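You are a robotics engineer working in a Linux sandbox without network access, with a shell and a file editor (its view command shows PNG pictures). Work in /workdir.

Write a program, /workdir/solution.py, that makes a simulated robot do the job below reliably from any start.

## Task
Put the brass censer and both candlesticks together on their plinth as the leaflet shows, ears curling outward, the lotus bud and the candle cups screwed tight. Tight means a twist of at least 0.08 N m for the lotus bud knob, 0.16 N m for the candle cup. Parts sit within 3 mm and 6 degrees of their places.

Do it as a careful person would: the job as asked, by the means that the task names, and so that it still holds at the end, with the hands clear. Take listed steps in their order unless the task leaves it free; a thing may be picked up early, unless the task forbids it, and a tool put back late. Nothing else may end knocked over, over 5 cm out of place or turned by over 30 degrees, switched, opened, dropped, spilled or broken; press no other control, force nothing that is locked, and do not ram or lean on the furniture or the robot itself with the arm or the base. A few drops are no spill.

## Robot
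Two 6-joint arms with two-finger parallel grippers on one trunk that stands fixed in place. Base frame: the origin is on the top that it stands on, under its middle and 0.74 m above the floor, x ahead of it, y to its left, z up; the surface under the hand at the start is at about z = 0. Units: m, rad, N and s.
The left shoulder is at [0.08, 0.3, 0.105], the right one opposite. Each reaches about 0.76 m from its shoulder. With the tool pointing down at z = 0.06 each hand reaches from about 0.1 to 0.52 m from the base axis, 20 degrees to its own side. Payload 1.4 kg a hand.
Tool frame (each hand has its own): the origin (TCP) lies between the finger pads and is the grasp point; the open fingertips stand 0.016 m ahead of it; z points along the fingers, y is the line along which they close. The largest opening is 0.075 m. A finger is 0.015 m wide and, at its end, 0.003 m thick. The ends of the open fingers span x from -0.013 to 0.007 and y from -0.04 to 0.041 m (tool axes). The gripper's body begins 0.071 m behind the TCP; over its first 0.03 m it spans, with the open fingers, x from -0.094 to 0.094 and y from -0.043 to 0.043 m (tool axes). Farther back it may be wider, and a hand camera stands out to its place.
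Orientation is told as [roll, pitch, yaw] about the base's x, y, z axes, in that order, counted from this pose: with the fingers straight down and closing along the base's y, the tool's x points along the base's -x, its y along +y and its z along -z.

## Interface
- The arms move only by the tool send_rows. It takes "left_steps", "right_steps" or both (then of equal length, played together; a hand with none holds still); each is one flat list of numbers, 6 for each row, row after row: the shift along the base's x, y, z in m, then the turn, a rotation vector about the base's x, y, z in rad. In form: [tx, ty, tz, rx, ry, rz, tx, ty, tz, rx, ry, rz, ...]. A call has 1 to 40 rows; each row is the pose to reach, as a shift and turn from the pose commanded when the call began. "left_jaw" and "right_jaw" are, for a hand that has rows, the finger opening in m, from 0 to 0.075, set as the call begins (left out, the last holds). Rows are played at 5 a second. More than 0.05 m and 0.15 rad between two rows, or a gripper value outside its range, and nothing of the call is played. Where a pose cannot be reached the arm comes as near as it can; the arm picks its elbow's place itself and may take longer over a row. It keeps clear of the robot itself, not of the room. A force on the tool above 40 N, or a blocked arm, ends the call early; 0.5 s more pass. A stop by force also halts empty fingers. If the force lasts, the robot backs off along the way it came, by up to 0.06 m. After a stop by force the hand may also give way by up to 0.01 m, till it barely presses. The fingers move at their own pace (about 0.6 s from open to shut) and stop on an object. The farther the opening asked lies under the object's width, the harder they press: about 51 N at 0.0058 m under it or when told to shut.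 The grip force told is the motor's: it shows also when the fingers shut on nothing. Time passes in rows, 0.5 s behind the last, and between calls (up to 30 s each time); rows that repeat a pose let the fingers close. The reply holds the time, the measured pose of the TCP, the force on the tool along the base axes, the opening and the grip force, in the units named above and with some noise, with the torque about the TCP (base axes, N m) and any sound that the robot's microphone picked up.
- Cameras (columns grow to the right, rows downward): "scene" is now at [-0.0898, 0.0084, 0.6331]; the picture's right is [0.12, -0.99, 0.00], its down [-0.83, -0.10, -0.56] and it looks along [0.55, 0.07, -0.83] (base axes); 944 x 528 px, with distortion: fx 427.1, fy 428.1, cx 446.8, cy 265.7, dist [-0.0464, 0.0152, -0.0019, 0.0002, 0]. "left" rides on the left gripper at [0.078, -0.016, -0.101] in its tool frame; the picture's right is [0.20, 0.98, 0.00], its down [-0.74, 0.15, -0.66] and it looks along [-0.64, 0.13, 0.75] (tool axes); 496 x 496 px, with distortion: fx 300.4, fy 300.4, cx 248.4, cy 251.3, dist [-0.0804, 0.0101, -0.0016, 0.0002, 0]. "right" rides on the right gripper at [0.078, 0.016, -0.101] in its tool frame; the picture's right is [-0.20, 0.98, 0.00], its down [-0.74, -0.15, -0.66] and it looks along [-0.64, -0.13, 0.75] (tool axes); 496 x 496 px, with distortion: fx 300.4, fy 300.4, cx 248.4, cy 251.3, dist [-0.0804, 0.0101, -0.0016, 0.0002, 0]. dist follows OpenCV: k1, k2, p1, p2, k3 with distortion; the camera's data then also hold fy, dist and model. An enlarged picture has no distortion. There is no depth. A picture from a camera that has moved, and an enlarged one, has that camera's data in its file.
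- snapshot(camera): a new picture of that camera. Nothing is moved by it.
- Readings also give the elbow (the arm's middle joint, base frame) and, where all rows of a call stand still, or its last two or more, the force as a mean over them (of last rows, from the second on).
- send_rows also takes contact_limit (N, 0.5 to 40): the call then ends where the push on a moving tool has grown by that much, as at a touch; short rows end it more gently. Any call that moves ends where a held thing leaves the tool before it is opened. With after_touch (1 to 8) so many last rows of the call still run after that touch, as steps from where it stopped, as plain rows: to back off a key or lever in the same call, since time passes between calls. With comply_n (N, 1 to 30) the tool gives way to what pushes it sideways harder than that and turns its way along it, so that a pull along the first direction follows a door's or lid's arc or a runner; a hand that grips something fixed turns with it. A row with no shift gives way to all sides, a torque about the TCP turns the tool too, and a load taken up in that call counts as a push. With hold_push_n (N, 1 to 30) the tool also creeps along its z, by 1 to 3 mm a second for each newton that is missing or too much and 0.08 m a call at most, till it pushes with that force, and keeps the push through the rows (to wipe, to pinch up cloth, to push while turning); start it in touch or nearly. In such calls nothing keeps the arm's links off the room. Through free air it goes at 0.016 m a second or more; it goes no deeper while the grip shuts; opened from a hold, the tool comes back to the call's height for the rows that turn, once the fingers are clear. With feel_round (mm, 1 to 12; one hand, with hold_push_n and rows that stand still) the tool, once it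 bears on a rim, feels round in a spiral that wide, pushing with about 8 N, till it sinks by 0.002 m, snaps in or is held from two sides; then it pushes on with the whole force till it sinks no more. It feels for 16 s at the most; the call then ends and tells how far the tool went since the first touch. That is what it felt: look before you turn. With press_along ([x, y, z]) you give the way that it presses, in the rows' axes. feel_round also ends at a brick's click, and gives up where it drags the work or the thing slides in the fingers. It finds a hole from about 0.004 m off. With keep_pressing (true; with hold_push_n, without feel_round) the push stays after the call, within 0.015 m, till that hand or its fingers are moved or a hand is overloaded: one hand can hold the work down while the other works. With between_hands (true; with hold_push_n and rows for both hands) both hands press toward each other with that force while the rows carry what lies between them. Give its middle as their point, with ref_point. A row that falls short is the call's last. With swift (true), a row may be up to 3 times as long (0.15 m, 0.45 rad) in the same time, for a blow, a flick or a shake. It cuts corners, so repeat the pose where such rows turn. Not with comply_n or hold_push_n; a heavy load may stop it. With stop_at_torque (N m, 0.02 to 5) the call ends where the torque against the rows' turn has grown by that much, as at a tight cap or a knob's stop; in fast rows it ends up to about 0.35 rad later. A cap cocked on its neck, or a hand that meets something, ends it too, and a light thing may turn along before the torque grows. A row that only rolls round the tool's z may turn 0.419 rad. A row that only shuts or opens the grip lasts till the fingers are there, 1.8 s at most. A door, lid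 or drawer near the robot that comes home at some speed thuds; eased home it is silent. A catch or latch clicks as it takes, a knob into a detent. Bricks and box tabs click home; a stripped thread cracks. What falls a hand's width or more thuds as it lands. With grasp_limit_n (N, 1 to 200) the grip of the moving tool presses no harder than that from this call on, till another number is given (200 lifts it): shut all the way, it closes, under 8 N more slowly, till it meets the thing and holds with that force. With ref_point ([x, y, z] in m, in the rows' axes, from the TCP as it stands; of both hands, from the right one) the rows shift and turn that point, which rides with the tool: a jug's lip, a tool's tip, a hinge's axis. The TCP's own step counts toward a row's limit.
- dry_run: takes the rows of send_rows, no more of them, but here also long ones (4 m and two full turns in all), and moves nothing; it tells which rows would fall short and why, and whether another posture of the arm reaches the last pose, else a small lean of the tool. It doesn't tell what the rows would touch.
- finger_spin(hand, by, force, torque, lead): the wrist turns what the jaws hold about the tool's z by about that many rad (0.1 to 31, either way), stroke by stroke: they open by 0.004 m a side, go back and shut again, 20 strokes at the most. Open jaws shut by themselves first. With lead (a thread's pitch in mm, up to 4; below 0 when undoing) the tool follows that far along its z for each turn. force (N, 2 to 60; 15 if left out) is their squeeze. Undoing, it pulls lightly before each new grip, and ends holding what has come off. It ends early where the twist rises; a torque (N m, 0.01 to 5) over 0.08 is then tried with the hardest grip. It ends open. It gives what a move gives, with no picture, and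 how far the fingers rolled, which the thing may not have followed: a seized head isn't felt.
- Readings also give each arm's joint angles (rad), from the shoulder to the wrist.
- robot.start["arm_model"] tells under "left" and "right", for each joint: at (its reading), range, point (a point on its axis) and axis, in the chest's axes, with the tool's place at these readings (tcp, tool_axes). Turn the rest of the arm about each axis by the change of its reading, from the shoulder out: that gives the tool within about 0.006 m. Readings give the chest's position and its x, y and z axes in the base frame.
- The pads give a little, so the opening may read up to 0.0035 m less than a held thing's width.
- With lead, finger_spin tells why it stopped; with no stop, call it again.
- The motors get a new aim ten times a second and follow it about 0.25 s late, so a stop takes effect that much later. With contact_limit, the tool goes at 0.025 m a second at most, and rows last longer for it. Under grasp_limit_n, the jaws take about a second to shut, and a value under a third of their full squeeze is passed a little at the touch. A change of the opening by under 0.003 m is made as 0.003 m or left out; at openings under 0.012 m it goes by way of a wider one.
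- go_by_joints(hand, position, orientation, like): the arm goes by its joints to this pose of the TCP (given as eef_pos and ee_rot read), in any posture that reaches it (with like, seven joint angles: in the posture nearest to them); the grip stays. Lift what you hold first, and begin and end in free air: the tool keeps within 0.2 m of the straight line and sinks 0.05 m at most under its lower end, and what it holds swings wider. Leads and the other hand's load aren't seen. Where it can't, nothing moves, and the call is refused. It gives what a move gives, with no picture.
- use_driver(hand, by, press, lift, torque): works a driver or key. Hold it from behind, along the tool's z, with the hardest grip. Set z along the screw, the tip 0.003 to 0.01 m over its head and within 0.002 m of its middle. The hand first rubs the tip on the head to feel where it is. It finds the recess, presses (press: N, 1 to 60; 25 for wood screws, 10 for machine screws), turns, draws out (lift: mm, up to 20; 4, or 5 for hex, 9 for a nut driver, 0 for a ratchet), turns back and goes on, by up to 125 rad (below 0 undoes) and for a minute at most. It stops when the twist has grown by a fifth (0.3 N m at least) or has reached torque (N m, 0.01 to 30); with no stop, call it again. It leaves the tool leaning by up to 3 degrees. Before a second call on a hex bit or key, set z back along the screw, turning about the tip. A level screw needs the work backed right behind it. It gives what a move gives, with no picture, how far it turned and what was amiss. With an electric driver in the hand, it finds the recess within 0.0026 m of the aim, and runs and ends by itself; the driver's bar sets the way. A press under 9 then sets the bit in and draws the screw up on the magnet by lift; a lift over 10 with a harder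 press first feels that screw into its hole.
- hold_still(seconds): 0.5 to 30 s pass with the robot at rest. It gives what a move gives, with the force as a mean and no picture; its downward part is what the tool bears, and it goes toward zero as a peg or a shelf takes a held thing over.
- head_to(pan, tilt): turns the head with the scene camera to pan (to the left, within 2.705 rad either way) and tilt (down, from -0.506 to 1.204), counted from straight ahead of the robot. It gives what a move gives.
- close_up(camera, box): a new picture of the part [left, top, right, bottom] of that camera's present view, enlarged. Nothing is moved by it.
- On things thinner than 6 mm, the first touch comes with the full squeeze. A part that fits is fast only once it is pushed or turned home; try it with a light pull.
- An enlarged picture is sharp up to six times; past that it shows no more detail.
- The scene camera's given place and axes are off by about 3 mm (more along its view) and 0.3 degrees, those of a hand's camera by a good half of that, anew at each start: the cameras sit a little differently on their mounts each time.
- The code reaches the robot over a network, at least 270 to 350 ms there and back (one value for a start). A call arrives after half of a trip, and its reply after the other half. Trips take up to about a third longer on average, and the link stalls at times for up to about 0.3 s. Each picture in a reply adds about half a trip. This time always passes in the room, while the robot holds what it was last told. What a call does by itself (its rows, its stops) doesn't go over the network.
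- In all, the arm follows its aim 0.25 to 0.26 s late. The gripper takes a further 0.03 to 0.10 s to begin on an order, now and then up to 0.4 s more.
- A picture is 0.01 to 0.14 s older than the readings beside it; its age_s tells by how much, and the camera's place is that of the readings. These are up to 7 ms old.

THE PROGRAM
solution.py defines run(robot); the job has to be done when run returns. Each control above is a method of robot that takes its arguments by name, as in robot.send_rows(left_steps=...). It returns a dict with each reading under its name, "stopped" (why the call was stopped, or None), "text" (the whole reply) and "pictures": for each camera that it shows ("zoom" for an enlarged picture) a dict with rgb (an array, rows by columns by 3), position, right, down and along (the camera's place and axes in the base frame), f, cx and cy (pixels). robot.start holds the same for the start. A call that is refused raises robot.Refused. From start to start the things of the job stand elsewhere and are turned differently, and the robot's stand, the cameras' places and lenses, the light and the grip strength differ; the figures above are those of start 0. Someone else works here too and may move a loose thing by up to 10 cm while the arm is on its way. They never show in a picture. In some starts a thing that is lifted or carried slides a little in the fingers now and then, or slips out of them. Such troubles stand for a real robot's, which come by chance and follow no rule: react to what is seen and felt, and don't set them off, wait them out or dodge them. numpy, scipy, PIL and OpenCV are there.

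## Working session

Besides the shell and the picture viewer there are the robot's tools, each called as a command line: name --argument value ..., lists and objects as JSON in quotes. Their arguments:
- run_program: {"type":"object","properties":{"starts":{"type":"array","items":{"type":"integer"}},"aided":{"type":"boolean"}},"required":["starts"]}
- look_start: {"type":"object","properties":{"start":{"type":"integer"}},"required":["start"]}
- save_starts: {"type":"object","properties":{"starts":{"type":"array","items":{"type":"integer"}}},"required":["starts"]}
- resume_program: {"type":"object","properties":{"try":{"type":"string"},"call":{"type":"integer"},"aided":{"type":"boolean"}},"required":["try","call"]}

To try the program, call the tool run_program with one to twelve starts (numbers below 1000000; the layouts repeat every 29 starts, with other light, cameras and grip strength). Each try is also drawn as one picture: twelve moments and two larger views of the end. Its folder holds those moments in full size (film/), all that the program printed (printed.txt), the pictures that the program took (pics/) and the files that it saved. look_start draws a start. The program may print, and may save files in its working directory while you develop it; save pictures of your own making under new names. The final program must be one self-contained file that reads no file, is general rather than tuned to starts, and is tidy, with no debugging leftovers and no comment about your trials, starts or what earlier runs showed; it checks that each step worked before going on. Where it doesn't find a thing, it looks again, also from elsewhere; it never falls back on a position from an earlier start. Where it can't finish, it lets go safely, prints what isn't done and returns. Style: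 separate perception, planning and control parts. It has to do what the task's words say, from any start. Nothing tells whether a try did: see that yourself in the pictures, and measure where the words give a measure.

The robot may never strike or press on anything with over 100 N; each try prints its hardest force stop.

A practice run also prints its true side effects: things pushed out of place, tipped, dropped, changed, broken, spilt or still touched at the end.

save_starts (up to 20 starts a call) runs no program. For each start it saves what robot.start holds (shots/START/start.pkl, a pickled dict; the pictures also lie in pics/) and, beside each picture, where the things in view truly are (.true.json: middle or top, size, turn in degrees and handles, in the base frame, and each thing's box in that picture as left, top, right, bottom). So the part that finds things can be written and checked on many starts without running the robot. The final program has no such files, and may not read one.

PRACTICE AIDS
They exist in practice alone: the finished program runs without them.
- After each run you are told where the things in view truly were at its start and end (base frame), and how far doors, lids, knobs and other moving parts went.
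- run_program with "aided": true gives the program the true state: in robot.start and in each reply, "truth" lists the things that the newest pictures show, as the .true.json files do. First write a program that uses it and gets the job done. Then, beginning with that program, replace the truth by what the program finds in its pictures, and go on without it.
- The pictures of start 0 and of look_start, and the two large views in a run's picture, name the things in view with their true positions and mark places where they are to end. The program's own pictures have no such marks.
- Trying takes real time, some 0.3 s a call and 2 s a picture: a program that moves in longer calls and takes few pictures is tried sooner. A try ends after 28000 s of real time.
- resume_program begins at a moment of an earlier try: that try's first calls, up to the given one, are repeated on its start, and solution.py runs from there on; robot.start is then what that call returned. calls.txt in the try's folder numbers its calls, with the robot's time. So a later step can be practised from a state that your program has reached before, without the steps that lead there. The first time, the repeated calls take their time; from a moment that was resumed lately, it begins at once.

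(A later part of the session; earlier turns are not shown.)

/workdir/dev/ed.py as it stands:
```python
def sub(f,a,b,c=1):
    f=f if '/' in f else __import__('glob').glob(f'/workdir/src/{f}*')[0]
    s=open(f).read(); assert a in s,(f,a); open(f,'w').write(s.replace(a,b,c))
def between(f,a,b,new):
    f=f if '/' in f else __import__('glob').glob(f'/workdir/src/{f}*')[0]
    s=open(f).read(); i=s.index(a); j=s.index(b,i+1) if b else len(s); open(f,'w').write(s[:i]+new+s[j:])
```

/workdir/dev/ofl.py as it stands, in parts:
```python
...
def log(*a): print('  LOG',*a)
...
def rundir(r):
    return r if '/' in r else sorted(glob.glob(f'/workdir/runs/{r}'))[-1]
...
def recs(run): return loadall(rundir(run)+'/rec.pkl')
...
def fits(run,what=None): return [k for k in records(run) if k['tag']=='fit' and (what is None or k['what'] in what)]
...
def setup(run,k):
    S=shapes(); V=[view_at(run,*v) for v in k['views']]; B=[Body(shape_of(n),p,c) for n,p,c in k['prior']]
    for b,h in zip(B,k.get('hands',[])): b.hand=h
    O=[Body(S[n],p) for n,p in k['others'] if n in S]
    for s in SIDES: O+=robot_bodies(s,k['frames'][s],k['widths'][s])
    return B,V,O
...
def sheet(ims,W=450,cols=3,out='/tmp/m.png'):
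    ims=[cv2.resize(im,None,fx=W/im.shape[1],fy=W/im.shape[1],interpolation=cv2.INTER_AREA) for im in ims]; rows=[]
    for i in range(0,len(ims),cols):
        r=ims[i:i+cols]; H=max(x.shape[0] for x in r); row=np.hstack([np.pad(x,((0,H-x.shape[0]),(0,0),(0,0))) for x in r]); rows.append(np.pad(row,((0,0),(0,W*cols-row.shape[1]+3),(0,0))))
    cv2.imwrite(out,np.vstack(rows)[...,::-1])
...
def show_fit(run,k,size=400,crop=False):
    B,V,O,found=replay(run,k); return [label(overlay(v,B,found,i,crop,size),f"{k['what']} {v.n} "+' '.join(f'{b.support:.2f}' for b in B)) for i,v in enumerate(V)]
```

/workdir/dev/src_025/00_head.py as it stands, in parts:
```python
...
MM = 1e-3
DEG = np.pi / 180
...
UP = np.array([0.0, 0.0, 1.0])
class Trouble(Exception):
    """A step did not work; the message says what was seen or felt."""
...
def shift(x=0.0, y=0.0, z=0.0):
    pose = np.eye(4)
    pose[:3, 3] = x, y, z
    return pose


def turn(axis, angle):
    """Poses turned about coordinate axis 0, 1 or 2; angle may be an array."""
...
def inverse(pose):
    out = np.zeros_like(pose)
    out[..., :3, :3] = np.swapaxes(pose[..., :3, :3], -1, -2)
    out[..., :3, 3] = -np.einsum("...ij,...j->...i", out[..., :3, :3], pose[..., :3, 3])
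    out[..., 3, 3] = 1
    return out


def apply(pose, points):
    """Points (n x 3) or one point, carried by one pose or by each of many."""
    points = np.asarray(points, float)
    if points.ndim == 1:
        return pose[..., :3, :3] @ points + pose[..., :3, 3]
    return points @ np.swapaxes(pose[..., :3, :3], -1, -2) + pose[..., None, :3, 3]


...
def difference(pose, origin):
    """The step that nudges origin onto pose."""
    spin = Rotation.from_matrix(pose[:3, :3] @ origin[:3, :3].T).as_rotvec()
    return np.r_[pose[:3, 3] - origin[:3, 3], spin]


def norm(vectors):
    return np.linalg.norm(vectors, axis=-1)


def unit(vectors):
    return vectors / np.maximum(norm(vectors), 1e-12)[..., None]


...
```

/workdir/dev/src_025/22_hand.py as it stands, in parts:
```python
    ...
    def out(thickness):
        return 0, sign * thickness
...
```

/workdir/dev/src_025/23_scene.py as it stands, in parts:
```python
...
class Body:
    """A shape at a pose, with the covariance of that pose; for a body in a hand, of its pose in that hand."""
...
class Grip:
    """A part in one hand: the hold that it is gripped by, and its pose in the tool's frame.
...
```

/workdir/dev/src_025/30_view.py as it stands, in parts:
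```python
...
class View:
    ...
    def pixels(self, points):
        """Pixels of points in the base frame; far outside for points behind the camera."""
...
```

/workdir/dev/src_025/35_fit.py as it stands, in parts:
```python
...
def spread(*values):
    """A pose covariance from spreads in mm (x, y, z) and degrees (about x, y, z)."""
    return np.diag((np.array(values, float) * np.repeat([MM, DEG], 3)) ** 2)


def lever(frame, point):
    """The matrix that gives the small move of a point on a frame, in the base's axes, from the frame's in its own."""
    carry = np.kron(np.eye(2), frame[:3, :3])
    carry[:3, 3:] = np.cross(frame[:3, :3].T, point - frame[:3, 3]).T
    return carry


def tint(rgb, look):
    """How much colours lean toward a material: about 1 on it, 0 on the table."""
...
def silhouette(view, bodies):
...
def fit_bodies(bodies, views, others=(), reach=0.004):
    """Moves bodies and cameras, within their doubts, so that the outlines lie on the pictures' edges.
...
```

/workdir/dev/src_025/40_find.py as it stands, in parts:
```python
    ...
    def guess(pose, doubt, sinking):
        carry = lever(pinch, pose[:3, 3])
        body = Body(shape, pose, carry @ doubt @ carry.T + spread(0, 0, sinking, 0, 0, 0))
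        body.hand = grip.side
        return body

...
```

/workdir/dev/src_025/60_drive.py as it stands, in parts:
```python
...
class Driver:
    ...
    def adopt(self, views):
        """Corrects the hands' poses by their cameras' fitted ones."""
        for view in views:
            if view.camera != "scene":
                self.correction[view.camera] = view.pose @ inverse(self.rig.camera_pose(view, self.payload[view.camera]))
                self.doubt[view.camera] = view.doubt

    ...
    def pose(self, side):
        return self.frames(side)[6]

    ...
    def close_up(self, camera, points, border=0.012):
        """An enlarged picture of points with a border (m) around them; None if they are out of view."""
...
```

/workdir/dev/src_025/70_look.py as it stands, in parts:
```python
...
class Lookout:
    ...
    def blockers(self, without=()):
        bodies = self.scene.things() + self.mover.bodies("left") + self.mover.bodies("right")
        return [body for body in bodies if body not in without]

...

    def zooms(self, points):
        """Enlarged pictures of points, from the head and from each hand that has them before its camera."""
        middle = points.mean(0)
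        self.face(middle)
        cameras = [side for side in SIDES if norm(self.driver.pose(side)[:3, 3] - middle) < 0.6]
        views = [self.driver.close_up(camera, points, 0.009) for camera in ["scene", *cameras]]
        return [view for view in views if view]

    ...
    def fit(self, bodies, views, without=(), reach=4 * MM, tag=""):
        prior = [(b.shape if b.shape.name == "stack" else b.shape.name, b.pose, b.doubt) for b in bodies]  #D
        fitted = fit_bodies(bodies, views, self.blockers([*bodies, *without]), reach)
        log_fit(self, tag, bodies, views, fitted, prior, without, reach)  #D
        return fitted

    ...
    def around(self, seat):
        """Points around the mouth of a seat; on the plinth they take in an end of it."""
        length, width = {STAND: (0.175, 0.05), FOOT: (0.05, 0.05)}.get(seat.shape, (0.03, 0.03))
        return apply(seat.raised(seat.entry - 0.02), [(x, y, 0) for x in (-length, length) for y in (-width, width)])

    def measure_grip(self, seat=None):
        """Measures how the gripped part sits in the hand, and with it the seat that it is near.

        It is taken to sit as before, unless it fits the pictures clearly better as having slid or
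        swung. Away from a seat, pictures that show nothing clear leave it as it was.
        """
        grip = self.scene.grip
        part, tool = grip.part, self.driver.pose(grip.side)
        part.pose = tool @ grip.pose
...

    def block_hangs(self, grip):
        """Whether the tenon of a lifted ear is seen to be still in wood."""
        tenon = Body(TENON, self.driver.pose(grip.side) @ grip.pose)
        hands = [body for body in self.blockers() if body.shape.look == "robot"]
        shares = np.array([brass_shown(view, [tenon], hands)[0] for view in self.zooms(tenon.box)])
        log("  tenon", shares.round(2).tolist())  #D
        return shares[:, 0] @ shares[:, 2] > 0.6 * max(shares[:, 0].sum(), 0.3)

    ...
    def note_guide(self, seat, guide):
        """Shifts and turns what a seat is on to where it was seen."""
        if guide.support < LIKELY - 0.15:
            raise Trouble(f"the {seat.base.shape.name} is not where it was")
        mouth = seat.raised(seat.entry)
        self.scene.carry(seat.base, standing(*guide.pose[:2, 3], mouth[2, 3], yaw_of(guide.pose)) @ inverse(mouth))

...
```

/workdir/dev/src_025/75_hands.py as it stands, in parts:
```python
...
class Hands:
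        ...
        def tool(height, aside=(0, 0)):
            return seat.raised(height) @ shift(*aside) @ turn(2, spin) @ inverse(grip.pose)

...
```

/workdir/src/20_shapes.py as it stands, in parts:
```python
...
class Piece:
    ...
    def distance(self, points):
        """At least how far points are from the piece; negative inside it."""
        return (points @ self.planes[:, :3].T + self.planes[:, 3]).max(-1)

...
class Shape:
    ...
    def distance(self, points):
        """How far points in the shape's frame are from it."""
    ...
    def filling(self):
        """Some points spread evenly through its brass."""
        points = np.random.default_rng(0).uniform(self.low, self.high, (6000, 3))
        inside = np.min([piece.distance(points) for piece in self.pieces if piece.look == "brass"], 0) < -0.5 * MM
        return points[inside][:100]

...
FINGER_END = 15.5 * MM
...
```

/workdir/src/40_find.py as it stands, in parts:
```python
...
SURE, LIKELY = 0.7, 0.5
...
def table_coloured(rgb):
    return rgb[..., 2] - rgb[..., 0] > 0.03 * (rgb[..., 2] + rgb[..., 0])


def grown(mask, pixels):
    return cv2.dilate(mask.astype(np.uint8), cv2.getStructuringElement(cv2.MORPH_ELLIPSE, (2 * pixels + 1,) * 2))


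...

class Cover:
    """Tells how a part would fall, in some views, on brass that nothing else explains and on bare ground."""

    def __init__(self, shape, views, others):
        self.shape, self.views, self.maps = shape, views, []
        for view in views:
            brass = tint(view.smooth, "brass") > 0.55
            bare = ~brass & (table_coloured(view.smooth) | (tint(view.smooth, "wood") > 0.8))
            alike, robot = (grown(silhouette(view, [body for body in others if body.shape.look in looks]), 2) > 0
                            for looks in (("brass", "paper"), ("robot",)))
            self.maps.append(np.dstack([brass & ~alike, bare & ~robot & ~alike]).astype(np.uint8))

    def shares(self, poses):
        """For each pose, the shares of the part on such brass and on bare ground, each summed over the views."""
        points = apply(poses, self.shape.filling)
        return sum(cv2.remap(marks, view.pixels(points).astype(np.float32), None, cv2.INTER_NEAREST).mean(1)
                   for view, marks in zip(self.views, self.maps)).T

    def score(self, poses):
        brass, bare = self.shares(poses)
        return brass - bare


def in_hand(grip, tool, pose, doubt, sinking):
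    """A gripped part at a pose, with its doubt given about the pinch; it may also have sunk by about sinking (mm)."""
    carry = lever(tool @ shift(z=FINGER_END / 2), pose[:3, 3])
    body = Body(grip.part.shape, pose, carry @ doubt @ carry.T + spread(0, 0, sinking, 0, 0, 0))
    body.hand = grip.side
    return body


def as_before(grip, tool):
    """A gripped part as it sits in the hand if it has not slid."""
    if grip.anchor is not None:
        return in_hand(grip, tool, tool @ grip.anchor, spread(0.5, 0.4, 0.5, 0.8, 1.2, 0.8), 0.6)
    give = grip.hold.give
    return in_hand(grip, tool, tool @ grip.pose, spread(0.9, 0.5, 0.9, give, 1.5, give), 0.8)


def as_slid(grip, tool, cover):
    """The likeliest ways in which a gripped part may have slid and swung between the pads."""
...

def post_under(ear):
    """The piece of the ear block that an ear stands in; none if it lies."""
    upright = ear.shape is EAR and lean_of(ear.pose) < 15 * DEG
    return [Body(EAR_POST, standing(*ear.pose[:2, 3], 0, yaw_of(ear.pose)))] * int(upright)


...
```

```bash
cd /workdir && python3 - <<'EOF'
exec(open('/workdir/dev/ed.py').read())
sub('40','''    def shares(self, poses):
        """For each pose, the shares of the part on such brass and on bare ground, each summed over the views."""''','''    def shares(self, poses, views=None):
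        """For each pose, the shares of the part on such brass and on bare ground, each summed over the views."""''')
sub('40',"for view, marks in zip(self.views, self.maps)).T","for view, marks in zip(views or self.views, self.maps)).T")
EOF
cat > dev/cov_test.py <<'EOF'
exec(open('/workdir/dev/ofl.py').read())
import collections,types
def truth_of(d,n,name):
    T=None
    for r in recs(d):
        if r['n']<=n and r['reply'].get('truth'): T=r['reply']['truth']
    return [np.array(t['centre']) for t in T or [] if name in t['name']]
def trial(d,n,show=False,perturb=None):
    k=[k for k in fits(d,['grip']) if k['n']==n][0]; B,V,O=setup(d,k)
    for v,dd in zip(V,k['doubts']): v.doubt=dd
    side=k['hands'][0]; tool=k['frames'][side][6]; w=k['widths'][side]+0.001
    hold=min(B[0].shape.holds,key=lambda h:abs(h.width-w))
    grip=Grip(side,B[0],hold,inverse(tool)@B[0].pose); TT=truth_of(d,n,B[0].shape.name)
    if perturb is not None:
        pinch=shift(z=FINGER_END/2); grip.pose=pinch@perturb@inverse(pinch)@grip.pose; B[0].pose=tool@grip.pose
    c=Cover(B[0].shape,V,O+B[1:]); t=time.time(); G=[B[0]]+as_slid(grip,tool,c); t=time.time()-t; out=[]; p0=B[0].pose
    for g in G:
        bs=[g]+[copy.copy(b) for b in B[1:]]; W=fit_bodies(bs,V,O,4*MM); br,ba=c.shares(g.pose[None],W)[:,0]
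        e=min((g.middle-p for p in TT),key=norm)/MM if TT else np.zeros(3)*np.nan
        out.append((g,W,(g.borne_out-0.4).sum(),br,ba,e,fit_bodies.found,bs))
        if show: print(f'   sup {g.support:.2f} merit {out[-1][2]:5.1f} brass {br:.2f} bare {ba:.2f} err {e.round(1)} swing {norm(difference(g.pose,p0)[3:])/DEG:.0f}')
    return out
if __name__=='__main__':
    for a in sys.argv[1:]:
        s,n=a.split(':'); print(a); trial(rundir('025_start'+s),int(n),True)
EOF
python3 dev/cov_test.py 1:644 1:729 11:496 13:554 13:557 13:569 13:573 33:544 33:547 10:564
```

```text
1:644
   sup 0.60 merit   8.4 brass 0.54 bare 0.01 err [ 0.3 -0.3  0.8] swing 0
   sup 0.64 merit   9.5 brass 0.49 bare 0.00 err [ 0.1 -1.3 -0.8] swing 1
   sup 0.60 merit  10.2 brass 0.47 bare 0.01 err [ 0.3  0.3 -1.5] swing 2
   sup 0.36 merit   0.0 brass 0.53 bare 0.00 err [-0.5  3.9 -5.6] swing 5
   sup 0.30 merit   0.0 brass 0.47 bare 0.00 err [  0.4   1.9 -13.3] swing 1
   sup 0.69 merit   8.0 brass 0.49 bare 0.03 err [ 0.5 -1.6 -0.1] swing 4
   sup 0.41 merit   0.0 brass 0.54 bare 0.02 err [-0.8  3.3 -0.7] swing 9
1:729
   sup 0.63 merit   9.4 brass 0.63 bare 0.02 err [-0.7  1.4 -0.7] swing 2
   sup 0.63 merit   9.3 brass 0.65 bare 0.01 err [-0.7  1.3 -1.1] swing 2
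   sup 0.48 merit  25.0 brass 0.76 bare 0.10 err [-0.3 -7.2  3.6] swing 27
   sup 0.68 merit  26.7 brass 0.72 bare 0.00 err [-0.  -4.1 -7.2] swing 15
   sup 0.67 merit  13.9 brass 0.70 bare 0.01 err [-0.1 -1.9 -4.7] swing 5
   sup 0.56 merit  21.3 brass 0.77 bare 0.01 err [ 0.4 -7.4 -1. ] swing 19
   sup 0.56 merit  12.1 brass 0.68 bare 0.01 err [-0.4 -0.6 -6.1] swing 4
11:496
   sup 0.69 merit  30.4 brass 0.94 bare 0.00 err [ 0.  -3.5 -1.2] swing 1
   sup 0.66 merit  27.7 brass 0.95 bare 0.00 err [-0.4 -4.8 -2. ] swing 2
   sup 0.56 merit  19.3 brass 0.95 bare 0.00 err [-0.3 -4.5 -1.2] swing 5
   sup 0.59 merit   5.5 brass 0.93 bare 0.00 err [-2.2 -8.3 -1.3] swing 11
   sup 0.54 merit  13.8 brass 0.97 bare 0.00 err [-1.9 -7.  -0.4] swing 18
   sup 0.77 merit  30.9 brass 0.96 bare 0.00 err [-1.  -6.7 -5.8] swing 2
   sup 0.68 merit  13.1 brass 0.94 bare 0.00 err [ -2.7 -11.8  -9.2] swing 1
13:554
   sup 0.36 merit   5.8 brass 0.51 bare 0.32 err [ 3.6 14.4 23.6] swing 1
   sup 0.35 merit   4.8 brass 0.51 bare 0.33 err [ 3.5 14.4 24. ] swing 1
   sup 0.38 merit  12.8 brass 1.17 bare 0.37 err [ 1.9 10.7  0.3] swing 6
   sup 0.40 merit  16.5 brass 1.25 bare 0.37 err [ 1.9  7.4 -2.5] swing 5
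   sup 0.38 merit  16.0 brass 1.20 bare 0.29 err [1.9 8.8 1.3] swing 5
   sup 0.40 merit  21.9 brass 1.45 bare 0.30 err [ 1.1  2.7 -4.8] swing 16
   sup 0.82 merit  92.7 brass 1.51 bare 0.05 err [ 0.6 -1.1 -0.1] swing 31
13:557
   sup 0.74 merit  68.6 brass 1.17 bare 0.30 err [ -3.4 -19.2  -0.3] swing 3
   sup 0.75 merit  74.2 brass 1.16 bare 0.33 err [ -2.6 -19.7  -1.2] swing 2
   sup 0.77 merit 102.1 brass 1.87 bare 0.08 err [ 3.9 -2.5 -2.6] swing 9
   sup 0.75 merit 102.7 brass 1.84 bare 0.09 err [ 4.9 -3.3 -4.3] swing 12
   sup 0.79 merit  99.0 brass 1.65 bare 0.14 err [  2.4 -10.2  -3.7] swing 8
   sup 0.78 merit  92.2 brass 1.73 bare 0.10 err [ 0.8 -6.8 -1.1] swing 4
   sup 0.70 merit  94.8 brass 1.82 bare 0.11 err [ 8.  -4.3 -7.7] swing 18
13:569
   sup 0.54 merit  56.9 brass 1.73 bare 0.38 err [ -3.3 -15.8  -0.2] swing 1
   sup 0.54 merit  53.6 brass 1.85 bare 0.34 err [ -3.6 -15.6   0.1] swing 1
   sup 0.61 merit  69.0 brass 1.91 bare 0.05 err [-5.  -0.5  5.7] swing 5
   sup 0.58 merit  52.5 brass 1.71 bare 0.08 err [-7.6 -2.9  7. ] swing 5
   sup 0.68 merit  83.9 brass 1.92 bare 0.06 err [-2.4  4.4  4. ] swing 1
   sup 0.60 merit  56.3 brass 1.66 bare 0.06 err [-10.4  -4.8   9.1] swing 10
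   sup 0.67 merit  64.8 brass 1.75 bare 0.14 err [ 0.2 11.3  2.9] swing 6
13:573
   sup 0.49 merit  14.0 brass 1.54 bare 0.24 err [ -1.9 -14.2   8. ] swing 1
   sup 0.53 merit  19.1 brass 1.44 bare 0.22 err [ -1.5 -11.9   7.4] swing 1
   sup 0.64 merit  30.8 brass 1.60 bare 0.16 err [ 3.2 -3.1  0.9] swing 1
   sup 0.58 merit  19.3 brass 1.60 bare 0.05 err [ 0.4 -1.5  4.3] swing 4
   sup 0.69 merit  38.0 brass 1.46 bare 0.13 err [ 0.5 -4.   2.9] swing 7
   sup 0.67 merit  36.0 brass 1.48 bare 0.17 err [ 4.1  0.3 -1.6] swing 12
   sup 0.61 merit  31.6 brass 1.68 bare 0.03 err [-0.4 -4.5  5.3] swing 5
33:544
   sup 0.56 merit  43.5 brass 1.25 bare 0.27 err [-0.7 -3.4 20. ] swing 3
   sup 0.55 merit  43.9 brass 1.25 bare 0.20 err [-0.9 -3.5 19.9] swing 3
   sup 0.56 merit  70.9 brass 1.80 bare 0.08 err [ -1.7 -14.7  -2.8] swing 19
   sup 0.59 merit  68.2 brass 1.86 bare 0.05 err [-1.7 -4.7 -1.5] swing 8
   sup 0.55 merit  75.8 brass 1.83 bare 0.09 err [ -1.1 -11.6  -4.4] swing 20
   sup 0.54 merit  60.2 brass 1.77 bare 0.15 err [ -1.1 -14.6  -4.9] swing 24
   sup 0.72 merit 105.4 brass 1.78 bare 0.07 err [-1.9 -0.6 -0.9] swing 2
33:547
   sup 0.32 merit   0.0 brass 0.00 bare 0.54 err [  89.7 -175.   182.2] swing 0
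   sup 0.32 merit   0.0 brass 0.01 bare 0.52 err [  89.7 -174.9  182.2] swing 0
   sup 0.44 merit   0.0 brass 0.15 bare 0.16 err [  92.5 -109.8  179. ] swing 60
   sup 0.32 merit   0.0 brass 0.01 bare 0.05 err [  69.9 -145.2  181.3] swing 5
   sup 0.32 merit   0.0 brass 0.00 bare 0.11 err [  69.9 -152.   181.7] swing 0
   sup 0.33 merit   0.0 brass 0.00 bare 0.07 err [  66.4 -149.   181.4] swing 5
   sup 0.36 merit   0.0 brass 0.00 bare 0.11 err [  79.3 -148.7  181.6] swing 6
10:564
   sup 0.76 merit  96.2 brass 1.56 bare 0.23 err [1.5 0.7 1.3] swing 1
   sup 0.76 merit  97.4 brass 1.56 bare 0.23 err [1.3 0.7 1.4] swing 1
   sup 0.75 merit  88.6 brass 1.54 bare 0.24 err [-1.6  0.4  3.4] swing 3
   sup 0.67 merit  69.6 brass 1.56 bare 0.23 err [-6.9 -0.1  6.7] swing 2
   sup 0.58 merit  44.5 brass 1.28 bare 0.47 err [-2.5 -0.3  7.8] swing 9
   sup 0.58 merit  51.9 brass 1.51 bare 0.26 err [-1.4  0.6  2.2] swing 4
   sup 0.61 merit  53.3 brass 1.37 bare 0.41 err [-3.2  0.6  6.4] swing 5
```

```bash
cd /workdir && python3 - <<'EOF'
exec(open('/workdir/dev/ed.py').read())
between('40','class Cover:','def post_under(ear):','''class Cover:
    """Tells how a part would fall, in some views, on brass that nothing else explains and on bare ground."""

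    def __init__(self, shape, views, others):
        self.shape, self.views, self.maps = shape, views, []
        for view in views:
            brass = tint(view.smooth, "brass") > 0.55
            bare = ~brass & (table_coloured(view.smooth) | (tint(view.smooth, "wood") > 0.8))
            alike, robot = (grown(silhouette(view, [body for body in others if body.shape.look in looks]), 2) > 0
                            for looks in (("brass", "paper"), ("robot",)))
            self.maps.append(np.dstack([brass & ~alike, bare & ~robot & ~alike]).astype(np.uint8))

    def shares(self, poses, views=None):
        """For each pose, the shares of the part on such brass and on bare ground, each summed over the views."""
        points = apply(poses, self.shape.filling)
        return sum(cv2.remap(marks, view.pixels(points).astype(np.float32), None, cv2.INTER_NEAREST).mean(1)
                   for view, marks in zip(views or self.views, self.maps)).T


def apart(shape, poses, pose):
    """How far a shape at each of some poses is from itself at another, on average."""
    return norm(apply(poses, shape.filling[:16]) - apply(pose, shape.filling[:16])).mean(-1)


def in_hand(grip, tool, pose, doubt, sinking):
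    """A gripped part at a pose, with its doubt given about the pinch; it may also have sunk by about sinking (mm)."""
    carry = lever(tool @ shift(z=FINGER_END / 2), pose[:3, 3])
    body = Body(grip.part.shape, pose, carry @ doubt @ carry.T + spread(0, 0, sinking, 0, 0, 0))
    body.hand = grip.side
    return body


def as_before(grip, tool):
    """A gripped part as it sits in the hand if it has not slid."""
    if grip.anchor is not None:
        return in_hand(grip, tool, tool @ grip.anchor, spread(0.5, 0.4, 0.5, 0.8, 1.2, 0.8), 0.6)
    return in_hand(grip, tool, tool @ grip.pose, spread(0.9, 0.5, 0.9, grip.hold.give, 1.5, grip.hold.give), 0.8)


def as_slid(grip, tool, cover):
    """The likeliest ways in which a gripped part may have slid and swung between the pads."""
    shape, pinch, pose = grip.part.shape, tool @ shift(z=FINGER_END / 2), tool @ grip.pose
    slides = np.arange(-42, 43, 3) * MM
    x, z, swings = np.array(np.meshgrid(slides, slides, np.arange(-60, 61, 5) * DEG)).reshape(3, -1)
    changes = turn(1, swings)
    changes[:, 0, 3], changes[:, 2, 3] = x, z
    poses = pinch @ changes @ inverse(pinch) @ pose
    oddness = np.hypot(x, z) + 3 * np.maximum(changes[:, :3, 3] @ pinch[2, :3], 0) + 0.04 * abs(swings)
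    held = shape.distance(apply(inverse(poses), pinch[:3, 3])) < 14 * MM
    poses = poses[held] if held.any() else pose[None]
    scores = [1, -2] @ cover.shares(poses) - 2 * oddness[held if held.any() else 0]
    guesses = [pose, shift(z=-5 * MM) @ pose] + [pinch @ turn(axis, sign * 7 * DEG) @ inverse(pinch) @ pose
                                                 for axis in (0, 2) for sign in (-1, 1) if grip.hold.slanted]
    for _ in range(9):
        guesses.append(poses[scores.argmax()])
        scores[apart(shape, poses, guesses[-1]) < 4.5 * MM] = -np.inf
    return [in_hand(grip, tool, guess, spread(2, 0.6, 2, grip.hold.give, 4, grip.hold.give), 2.5) for guess in guesses]


class Sighting:
    """A guess at a gripped part, and at what it is to be seated on, as fitted to views."""

    def __init__(self, bodies, views, cover):
        self.part, self.guides, self.views = bodies[0], bodies[1:], views
        self.outline = (self.part.borne_out - 0.4).sum()
        self.brass, bare = cover.shares(self.part.pose[None], views)[:, 0]
        self.astray = bare / (self.brass + bare + 0.1)
        self.merit = self.outline + 40 * (self.brass - bare)

    @property
    def sure(self):
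        return self.outline > 9 and self.part.support > SURE and self.astray < 0.13

    @property
    def clear(self):
        return self.outline > 7 and self.part.borne_out.mean() > LIKELY + 0.08 and self.astray < 0.25

    @property
    def possible(self):
        """Whether the views show some of the part, and nothing that speaks against this guess."""
        return self.clear or (self.brass > 0.2 and self.astray < 0.13 and self.part.evidence > -0.01)


''')
between('70','    def measure_grip(self, seat=None):','    def block_hangs(self, grip):','''    def sight_grip(self, seat, border):
        """Finds the gripped part in new pictures: as before, unless they clearly show it to have slid or swung."""
        grip = self.scene.grip
        part, tool = grip.part, self.driver.pose(grip.side)
        part.pose = tool @ grip.pose
        views = self.zooms(np.r_[part.box, self.around(seat)] if seat else part.box, border)
        guide, members = self.guide(seat) if seat else (None, [])
        cover = Cover(part.shape, views, self.blockers([part]))

        def sight(body):
            bodies = [body] + ([copy.copy(guide)] if seat else [])
            return Sighting(bodies, self.fit(bodies, views, [part] + members, tag="grip"), cover)

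        def merit(sighting):
            return sighting.merit - min(3 * apart(part.shape, sighting.part.pose, part.pose) / MM, 28)

        first = sight(as_before(grip, tool))
        if first.sure:
            return first, False
        best = max(map(sight, as_slid(grip, tool, cover)), key=merit)
        slid = best.clear and merit(best) > first.merit + 0.1 * first.outline
        log("   doubt", [(round(s.outline), round(float(s.brass), 2), round(float(s.astray), 2)) for s in (first, best)], slid, round(apart(part.shape, best.part.pose, part.pose) / MM, 1))  #D
        return (best if slid else first), slid

    def measure_grip(self, seat=None):
        """Measures how the gripped part sits in the hand, and with it the seat that it is near.

        Away from a seat, pictures that show nothing clear leave it as it was.
        """
        grip = self.scene.grip
        for border in 0.009, 0.035, 0.009:
            sighting, slid = self.sight_grip(seat, border)
            moved = apart(grip.part.shape, sighting.part.pose, grip.part.pose)
            if sighting.clear or (seat and sighting.possible):
                self.driver.adopt(sighting.views)
                grip.part.pose = sighting.part.pose
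                grip.pose = inverse(self.driver.pose(grip.side)) @ grip.part.pose
                self.driver.load_point[grip.side] = apply(grip.pose, grip.part.shape.centre)
                if slid or sighting.outline > grip.anchored_by:
                    grip.anchor, grip.anchored_by = grip.pose if moved < 5 * MM else None, sighting.outline * (moved < 5 * MM)
                for guide in sighting.guides:
                    self.note_guide(seat, guide)
            if sighting.possible and moved < 5 * MM:
                return
        if seat and not sighting.possible:
            raise Trouble(f"the {grip.part.shape.name} cannot be made out in the hand")

''')
sub('70','    def zooms(self, points):','    def zooms(self, points, border=0.009):')
sub('70','views = [self.driver.close_up(camera, points, 0.009) for camera in ["scene", *cameras]]','views = [self.driver.close_up(camera, points, border) for camera in ["scene", *cameras]]')
EOF
cat > dev/cov_test.py <<'EOF'
exec(open('/workdir/dev/ofl.py').read())
def truth_of(d,n,name):
    T=None
    for r in recs(d):
        if r['n']<=n and r['reply'].get('truth'): T=r['reply']['truth']
    return [np.array(t['centre']) for t in T or [] if name in t['name']]
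def trial(d,n,perturb=None,show=False):
    k=[k for k in fits(d,['grip']) if k['n']==n][0]; B,V,O=setup(d,k)
    for v,dd in zip(V,k['doubts']): v.doubt=dd
    side=k['hands'][0]; tool=k['frames'][side][6]; w=k['widths'][side]+0.001
    hold=min(B[0].shape.holds,key=lambda h:abs(h.width-w)); sh=B[0].shape
    grip=Grip(side,B[0],hold,inverse(tool)@B[0].pose); TT=truth_of(d,n,sh.name)
    if perturb is not None:
        pinch=tool@shift(z=FINGER_END/2); dz,sw=perturb; up=UP-tool[:3,1]*tool[2,1]
        B[0].pose=pinch@turn(1,sw*DEG)@inverse(pinch)@shift(*(unit(up)*dz*MM))@B[0].pose; grip.pose=inverse(tool)@B[0].pose
    c=Cover(sh,V,O+B[1:]); p0=B[0].pose
    def sight(g):
        bs=[g]+[copy.copy(b) for b in B[1:]]; return Sighting(bs,fit_bodies(bs,V,O,4*MM),c)
    merit=lambda s:s.merit-min(3*apart(sh,s.part.pose,p0)/MM,28)
    err=lambda s:(min((s.part.middle-p for p in TT),key=norm)/MM).round(1) if TT else None
    first=sight(B[0]); res,slid=first,False
    if not first.sure:
        S=[sight(g) for g in as_slid(grip,tool,c)]; best=max(S,key=merit); slid=best.clear and merit(best)>first.merit+0.1*first.outline
        res=best if slid else first
        if show:
            for s in [first]+S: print(f'    sup {s.part.support:.2f} out {s.outline:.0f} br {s.brass:.2f} astray {s.astray:.2f} merit {merit(s):.0f}',err(s))
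    return dict(name=sh.name[-4:],sure=first.sure,slid=slid,clear=res.clear,possible=res.possible,moved=round(apart(sh,res.part.pose,p0)/MM,1),err=err(res),off=round(apart(sh,res.part.pose,k['post'][0])/MM,1),sup=round(res.part.support,2))
if __name__=='__main__':
    for a in sys.argv[1:]:
        s,n=a.split(':'); t=time.time(); print(a,' '.join(f'{k}={v}' for k,v in trial(rundir('025_start'+s),int(n)).items()),round(time.time()-t))
EOF
export OMP_NUM_THREADS=1 OPENBLAS_NUM_THREADS=1; python3 dev/cov_test.py 1:644 1:649 1:729 1:757 11:496 13:554 13:557 13:569 13:573 13:585 > /tmp/a.txt & python3 dev/cov_test.py 33:544 33:547 10:564 2:185 2:1382 2:1386 2:1392 2:1142 13:251 2:297 > /tmp/b.txt; wait; cat /tmp/a.txt /tmp/b.txt
```

```text
1:644 name= ear sure=False slid=False clear=True possible=True moved=0.5 err=[ 0.3 -0.3  0.8] off=0.0 sup=0.6 4
1:649 name= ear sure=False slid=False clear=True possible=True moved=0.7 err=[-0.5  0.3 -0.1] off=0.0 sup=0.63 4
1:729 name= ear sure=False slid=False clear=True possible=True moved=1.0 err=[-0.7  1.4 -0.7] off=0.0 sup=0.63 4
1:757 name= ear sure=False slid=True clear=True possible=True moved=2.5 err=[ 2.1 -0.9 -2.3] off=1.0 sup=0.7 1
11:496 name= ear sure=False slid=False clear=True possible=True moved=1.4 err=[ 0.  -3.5 -1.2] off=0.0 sup=0.69 1
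13:554 name= ear sure=False slid=True clear=True possible=True moved=29.0 err=[-0.2 -0.2  1.5] off=30.1 sup=0.81 2
13:557 name= ear sure=False slid=True clear=True possible=True moved=20.8 err=[ 2.2 -1.3 -0.8] off=19.6 sup=0.83 1
13:569 name= ear sure=False slid=True clear=True possible=True moved=20.7 err=[-3.9 -1.1  4.9] off=15.7 sup=0.69 2
13:573 name= ear sure=False slid=True clear=True possible=True moved=16.3 err=[-0.1 -1.2  2.3] off=14.7 sup=0.8 1
13:585 name= ear sure=False slid=True clear=True possible=True moved=13.5 err=[-1.  -1.   1.7] off=14.6 sup=0.71 2
33:544 name= ear sure=False slid=True clear=True possible=True moved=20.8 err=[-1.9 -0.6 -0.9] off=21.1 sup=0.72 1
33:547 name= ear sure=False slid=False clear=False possible=False moved=0.5 err=[  89.7 -175.   182.2] off=0.0 sup=0.32 1
10:564 name= ear sure=True slid=False clear=True possible=True moved=1.6 err=[1.5 0.7 1.3] off=0.0 sup=0.76 0
2:185 name=foot sure=False slid=False clear=True possible=True moved=1.9 err=[-0.4  2.2 -1.2] off=0.0 sup=0.67 3
2:1382 name= cup sure=False slid=True clear=True possible=True moved=8.1 err=[ 0.2  0.7 -0.3] off=3.2 sup=0.8 2
2:1386 name= cup sure=False slid=True clear=True possible=True moved=9.2 err=[-0.2  0.1  0.1] off=8.7 sup=0.79 1
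2:1392 name= cup sure=False slid=True clear=True possible=True moved=6.4 err=[-0.   0.6 -0. ] off=5.7 sup=0.78 1
2:1142 name= cup sure=False slid=False clear=True possible=True moved=1.0 err=[-256.   -29.     9.4] off=0.0 sup=0.66 4
13:251 name=bowl sure=False slid=False clear=False possible=True moved=2.8 err=[0.6 0.2 0.4] off=0.0 sup=0.56 4
2:297 name= lid sure=False slid=True clear=True possible=True moved=2.4 err=[0.1 0.1 1. ] off=2.8 sup=0.68 3
```

```bash
cd /workdir && cat > /tmp/pt.py <<'EOF'
import sys
seed=int(sys.argv[1]); sys.argv=['x']; __name__='x'
exec(open('/workdir/dev/cov_test.py').read())
import collections
rng=np.random.default_rng(seed); bad=0;N=0
for d in sorted(glob.glob('/workdir/runs/025_start*'))[seed::2]:
    G=collections.OrderedDict()
    for k in fits(d,['grip']): G.setdefault(k['n'],[]).append(k)
    C=[(n,L[0]) for n,L in G.items() if len(L)==1]
    E=[c for c in C if c[1]['prior'][0][0]=='censer ear']; R=[c for c in C if c[1]['prior'][0][0]!='censer ear']
    for n,k in [E[i] for i in rng.permutation(len(E))[:4]]+[R[i] for i in rng.permutation(len(R))[:6]]:
        ear=k['prior'][0][0]=='censer ear'
        p=(round(rng.uniform(3,25 if ear else 10)),round(rng.uniform(-1,1)*(30 if ear else 10)*(rng.random()<0.6)))
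        r=trial(d,n,p); N+=1
        if r['off']>2.5: bad+=1; print(d[-7:],n,len(k['prior']),p,' '.join(f'{a}={v}' for a,v in r.items() if a!='err'))
print(bad,'of',N)
EOF
export OMP_NUM_THREADS=1 OPENBLAS_NUM_THREADS=1; python3 /tmp/pt.py 0 > /tmp/a.txt & python3 /tmp/pt.py 1 > /tmp/b.txt; wait; cat /tmp/a.txt /tmp/b.txt
```

```text
_start1 734 2 (12, -18) name= ear sure=False slid=False clear=False possible=False moved=1.7 off=16.5 sup=0.44
_start1 713 1 (7, 27) name= ear sure=False slid=True clear=True possible=True moved=19.0 off=5.4 sup=0.67
start11 511 2 (20, 0) name= ear sure=False slid=False clear=True possible=True moved=1.4 off=20.4 sup=0.61
start19 921 2 (7, 0) name= ear sure=False slid=False clear=True possible=True moved=3.4 off=4.8 sup=0.7
start19 884 2 (15, 5) name= ear sure=False slid=False clear=False possible=True moved=1.2 off=14.5 sup=0.53
start19 932 2 (15, 1) name= ear sure=False slid=False clear=True possible=True moved=3.0 off=12.9 sup=0.58
start19 571 2 (3, 5) name=foot sure=True slid=False clear=True possible=True moved=4.0 off=4.5 sup=0.75
start21 557 2 (20, 18) name= ear sure=False slid=False clear=False possible=True moved=1.5 off=23.0 sup=0.58
start21 485 1 (12, 2) name= ear sure=False slid=True clear=True possible=True moved=54.1 off=43.3 sup=0.49
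start33 166 2 (9, 1) name=foot sure=True slid=False clear=True possible=True moved=5.8 off=3.4 sup=0.78
10 of 49
start10 524 2 (6, 0) name= ear sure=False slid=False clear=True possible=True moved=2.0 off=4.7 sup=0.6
start10 564 1 (20, 0) name= ear sure=False slid=True clear=True possible=True moved=17.5 off=3.8 sup=0.75
start10 732 1 (9, 8) name= pan sure=False slid=False clear=True possible=True moved=4.9 off=3.7 sup=0.36
start13 681 2 (11, 0) name= ear sure=False slid=False clear=False possible=True moved=1.6 off=10.7 sup=0.54
start13 605 1 (13, 0) name= ear sure=False slid=True clear=True possible=True moved=16.6 off=3.7 sup=0.81
start13 184 2 (8, -3) name=foot sure=False slid=False clear=True possible=True moved=4.7 off=4.2 sup=0.62
start13 358 1 (7, 0) name= bud sure=True slid=False clear=True possible=True moved=5.3 off=4.9 sup=0.78
_start2 540 2 (24, -21) name= ear sure=False slid=True clear=True possible=True moved=26.0 off=7.2 sup=0.61
start27 547 1 (4, -20) name= ear sure=False slid=False clear=False possible=True moved=0.9 off=12.8 sup=0.54
start27 566 1 (15, 3) name= ear sure=False slid=True clear=True possible=True moved=12.9 off=11.7 sup=0.7
start35 499 1 (21, 0) name= ear sure=False slid=True clear=True possible=True moved=35.0 off=19.0 sup=0.56
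start35 517 2 (13, 0) name= ear sure=False slid=False clear=False possible=True moved=0.3 off=12.9 sup=0.49
start35 156 2 (10, 0) name=foot sure=True slid=False clear=True possible=True moved=7.4 off=2.7 sup=0.72
13 of 50
```

```bash
cd /workdir && cat > /tmp/pt2.py <<'EOF'
import sys
sys.argv=['x']; __name__='x'
exec(open('/workdir/dev/cov_test.py').read())
ims=[]
for s,n,p in [(11,511,(20,0)),(35,517,(13,0)),(21,485,(12,2))]:
    d=rundir(f'025_start{s}'); print(s,n); trial(d,n,p,True)
    k=[k for k in fits(d,['grip']) if k['n']==n][0]; ims+=show_fit(d,k,330)[:3]
sheet(ims,330,3)
EOF
python3 /tmp/pt2.py | cut -c1-90 | awk '/^[0-9]/{c=0} {c++} c<=10'
```

```text
11 511
    sup 0.61 out 22 br 0.71 astray 0.00 merit 46 [ 2.  -0.1 20.2]
    sup 0.61 out 20 br 0.71 astray 0.01 merit 38 [ 2.1  0.3 17.9]
    sup 0.63 out 24 br 0.74 astray 0.02 merit 32 [ 2.2  1.  14.1]
    sup 0.62 out 27 br 1.00 astray 0.03 merit 38 [ 1.  -2.6  1.4]
    sup 0.71 out 34 br 1.00 astray 0.02 merit 45 [ 2.2  0.3 -0.2]
    sup 0.58 out 24 br 0.93 astray 0.01 merit 33 [ 2.2  2.3 -6.6]
    sup 0.72 out 32 br 0.97 astray 0.00 merit 43 [ 2.1 -0.5 -3.6]
    sup 0.76 out 29 br 1.00 astray 0.02 merit 41 [2.4 0.6 0. ]
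    sup 0.71 out 34 br 0.96 astray 0.00 merit 44 [ 2.   0.1 -4. ]
35 517
    sup 0.49 out 3 br 0.37 astray 0.04 merit 16 [ 0.4 -1.1 12.9]
    sup 0.49 out 3 br 0.38 astray 0.02 merit 14 [ 0.5 -1.7 13.7]
    sup 0.72 out 16 br 0.50 astray 0.00 merit 8 [ 0.5 -1.1  0.2]
    sup 0.43 out 0 br 0.52 astray 0.07 merit -9 [ 0.7 -3.7  3.5]
    sup 0.72 out 17 br 0.51 astray 0.00 merit 10 [ 0.4 -1.2  0.1]
    sup 0.50 out 4 br 0.43 astray 0.04 merit 3 [ 0.4 -0.8  6.8]
    sup 0.71 out 16 br 0.51 astray 0.00 merit 8 [ 0.7 -0.9  0.1]
    sup 0.70 out 9 br 0.38 astray 0.00 merit -4 [ 0.6 11.9  6.2]
    sup 0.20 out 0 br 0.42 astray 0.02 merit -12 [ 0.7 11.7 -1.4]
21 485
    sup 0.61 out 41 br 0.94 astray 0.01 merit 68 [-0.7 -0.3  7. ]
    sup 0.64 out 51 br 1.11 astray 0.02 merit 74 [-0.2  0.3  3.7]
    sup 0.69 out 62 br 1.18 astray 0.02 merit 81 [ 0.5 -0.1  1.5]
    sup 0.31 out 0 br 1.89 astray 0.01 merit 47 [ -0.1   9.1 -36.3]
    sup 0.34 out 0 br 1.81 astray 0.02 merit 43 [  0.7   5.4 -34.9]
    sup 0.34 out 0 br 1.77 astray 0.01 merit 42 [ -0.2   9.1 -28.6]
    sup 0.49 out 48 br 1.91 astray 0.01 merit 95 [ -0.2   3.1 -33.9]
    sup 0.32 out 0 br 1.85 astray 0.01 merit 45 [ -1.2  13.  -32.8]
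    sup 0.34 out 0 br 1.68 astray 0.04 merit 36 [ -0.4  11.  -38.7]
```

View /tmp/m.png

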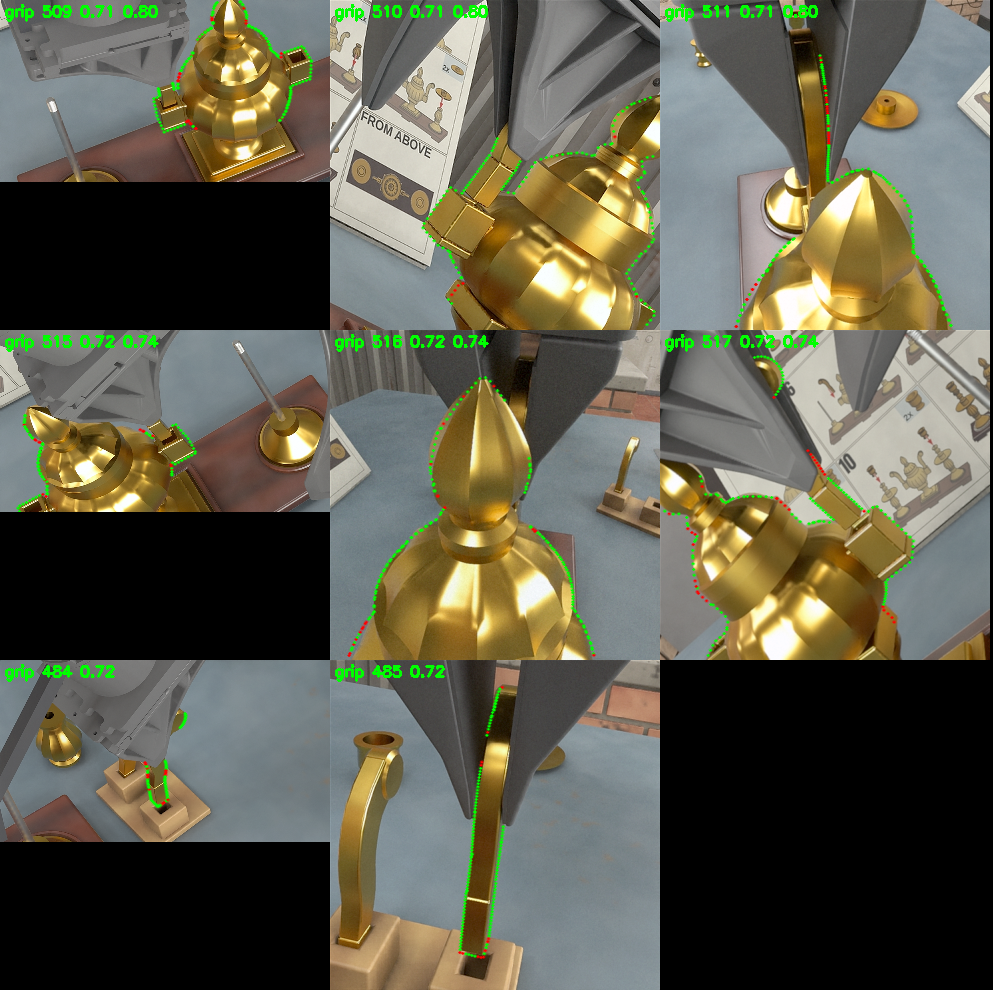

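```bash
cd /workdir && python3 - <<'EOF'
exec(open('/workdir/dev/ed.py').read())
sub('40','''            brass = tint(view.smooth, "brass") > 0.55
            bare = ~brass & (table_coloured(view.smooth) | (tint(view.smooth, "wood") > 0.8))
            alike, robot = (grown(silhouette(view, [body for body in others if body.shape.look in looks]), 2) > 0
                            for looks in (("brass", "paper"), ("robot",)))
            self.maps.append(np.dstack([brass & ~alike, bare & ~robot & ~alike]).astype(np.uint8))
''','''            alike, robot, wood = (grown(silhouette(view, [body for body in others if body.shape.look == look]), 2) > 0
                                  for look in ("brass", "robot", "wood"))
            level = tint(view.smooth, "brass")
            brass = level > np.where(wood, 0.9, 0.6)
            bare = (level < 0.55) & (table_coloured(view.smooth) | (tint(view.smooth, "wood") > 0.8)) & ~robot
            self.maps.append((np.dstack([brass, bare]) & ~alike[..., None]).astype(np.uint8))
''')
sub('40','''    """A guess at a gripped part, and at what it is to be seated on, as fitted to views."""

    def __init__(self, bodies, views, cover):
''','''    """A guess at a gripped part, and at what it is to be seated on, as fitted to views.

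    merit weighs how well the views bear it out against how far it has moved from the expected pose.
    """

    def __init__(self, bodies, views, cover, expected):
''')
sub('40','''        self.merit = self.outline + 40 * (self.brass - bare)
''','''        self.moved, swing = apart(self.part.shape, self.part.pose, expected), difference(self.part.pose, expected)[3:]
        self.merit = self.outline + 40 * (self.brass - bare) - min(1.2 * self.moved / MM, 14) - min(norm(swing) / DEG, 16)
''')
sub('70','''tag="grip"), cover)

        def merit(sighting):
            return sighting.merit - min(3 * apart(part.shape, sighting.part.pose, part.pose) / MM, 28)
''','''tag="grip"), cover, part.pose)
''')
sub('70',"key=merit)\n        slid = best.clear and merit(best) > first.merit + 0.1 * first.outline","key=lambda sighting: sighting.merit * sighting.clear)\n        slid = best.clear and best.merit > first.merit + 0.1 * first.outline + 2")
sub('70',"slid, round(apart(part.shape, best.part.pose, part.pose) / MM, 1))","slid, round(best.moved / MM, 1))")
between('70','        for border in 0.009, 0.035, 0.009:','    def block_hangs(self, grip):','''        for border in 0.009, 0.035, 0.009:
            sighting, slid = self.sight_grip(seat, border)
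            near = sighting.moved < 5 * MM
            if sighting.clear or (seat and sighting.possible):
                self.driver.adopt(sighting.views)
                grip.part.pose = sighting.part.pose
                grip.pose = inverse(self.driver.pose(grip.side)) @ grip.part.pose
                self.driver.load_point[grip.side] = apply(grip.pose, grip.part.shape.centre)
                if slid or sighting.outline > grip.anchored_by:
                    grip.anchor, grip.anchored_by = (grip.pose, sighting.outline) if near else (None, 0)
                for guide in sighting.guides:
                    self.note_guide(seat, guide)
            if sighting.possible and near:
                return
        if seat and not sighting.possible:
            raise Trouble(f"the {grip.part.shape.name} cannot be made out in the hand")

''')
f='/workdir/dev/cov_test.py'
sub(f,"4*MM),c)","4*MM),c,p0)")
sub(f,"merit=lambda s:s.merit-min(3*apart(sh,s.part.pose,p0)/MM,28)","merit=lambda s:s.merit*s.clear")
sub(f,"+0.1*first.outline","+0.1*first.outline+2")
EOF
cat > /tmp/pt3.py <<'EOF'
import sys
seed=int(sys.argv[1]); sys.argv=['x']; __name__='x'
exec(open('/workdir/dev/cov_test.py').read())
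import collections
N=0
for d in sorted(glob.glob('/workdir/runs/025_start*'))[seed::2]:
    G=collections.OrderedDict()
    for k in fits(d,['grip']): G.setdefault(k['n'],[]).append(k)
    for n,L in G.items():
        if len(L)>1:
            r=trial(d,n); N+=1
            if (r['slid'] and r['moved']>2.5) or not r['possible']: print(d[-7:],n,len(L[0]['prior']),r['name'],'moved',r['moved'],r['err'],r['sup'],r['possible'])
print(N)
EOF
export OMP_NUM_THREADS=1 OPENBLAS_NUM_THREADS=1; (python3 /tmp/pt3.py 0; python3 /tmp/pt.py 0 | cut -d' ' -f1-7,10,13-) > /tmp/a.txt & (python3 /tmp/pt3.py 1; python3 /tmp/pt.py 1| cut -d' ' -f1-7,10,13-) > /tmp/b.txt; wait; cat /tmp/a.txt /tmp/b.txt
```

```text
_start1 659 1  ear moved 9.9 [-3.3  1.1  1. ] 0.78 True
start33 544 1  ear moved 20.8 [-1.9 -0.6 -0.9] 0.72 True
start33 547 1  ear moved 0.5 [  89.7 -175.   182.2] 0.32 False
11
_start1 734 2 (12, -18) name= ear clear=True off=11.4 sup=0.6
start19 884 2 (15, 5) name= ear clear=False off=14.5 sup=0.53
start19 571 2 (3, 5) name=foot sure=True possible=True sup=0.75
start21 557 2 (20, 18) name= ear clear=False off=23.0 sup=0.58
start33 166 2 (9, 1) name=foot sure=True possible=True sup=0.78
5 of 49
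start13 554 1  ear moved 29.0 [-0.2 -0.2  1.5] 0.81 True
start13 569 1  ear moved 20.7 [-3.9 -1.1  4.9] 0.69 True
start13 573 1  ear moved 16.3 [-0.1 -1.2  2.3] 0.8 True
start13 585 1  ear moved 13.3 [-1.  -1.1  1.8] 0.71 True
start13 589 1  ear moved 13.0 [ 1.7 -0.3 -0.3] 0.76 True
_start2 163 1 foot moved 4.7 [-0.7 -1.1  1.9] 0.68 True
_start2 1382 1  cup moved 8.1 [ 0.1  0.7 -0.4] 0.8 True
_start2 1386 1  cup moved 9.2 [-0.9 -0.   0.5] 0.78 True
_start2 1392 1  cup moved 6.4 [-0.   0.6 -0. ] 0.78 True
39
start10 564 1 (20, 0) name= ear clear=True off=3.8 sup=0.75
start13 605 1 (13, 0) name= ear clear=True off=3.7 sup=0.81
start13 358 1 (7, 0) name= bud clear=True off=4.9 sup=0.78
_start2 540 2 (24, -21) name= ear clear=True off=7.2 sup=0.61
start27 547 1 (4, -20) name= ear clear=False off=12.8 sup=0.54
start27 566 1 (15, 3) name= ear clear=True off=10.5 sup=0.72
start35 499 1 (21, 0) name= ear clear=True off=7.1 sup=0.65
start35 156 2 (10, 0) name=foot sure=True possible=True sup=0.72
8 of 50
```

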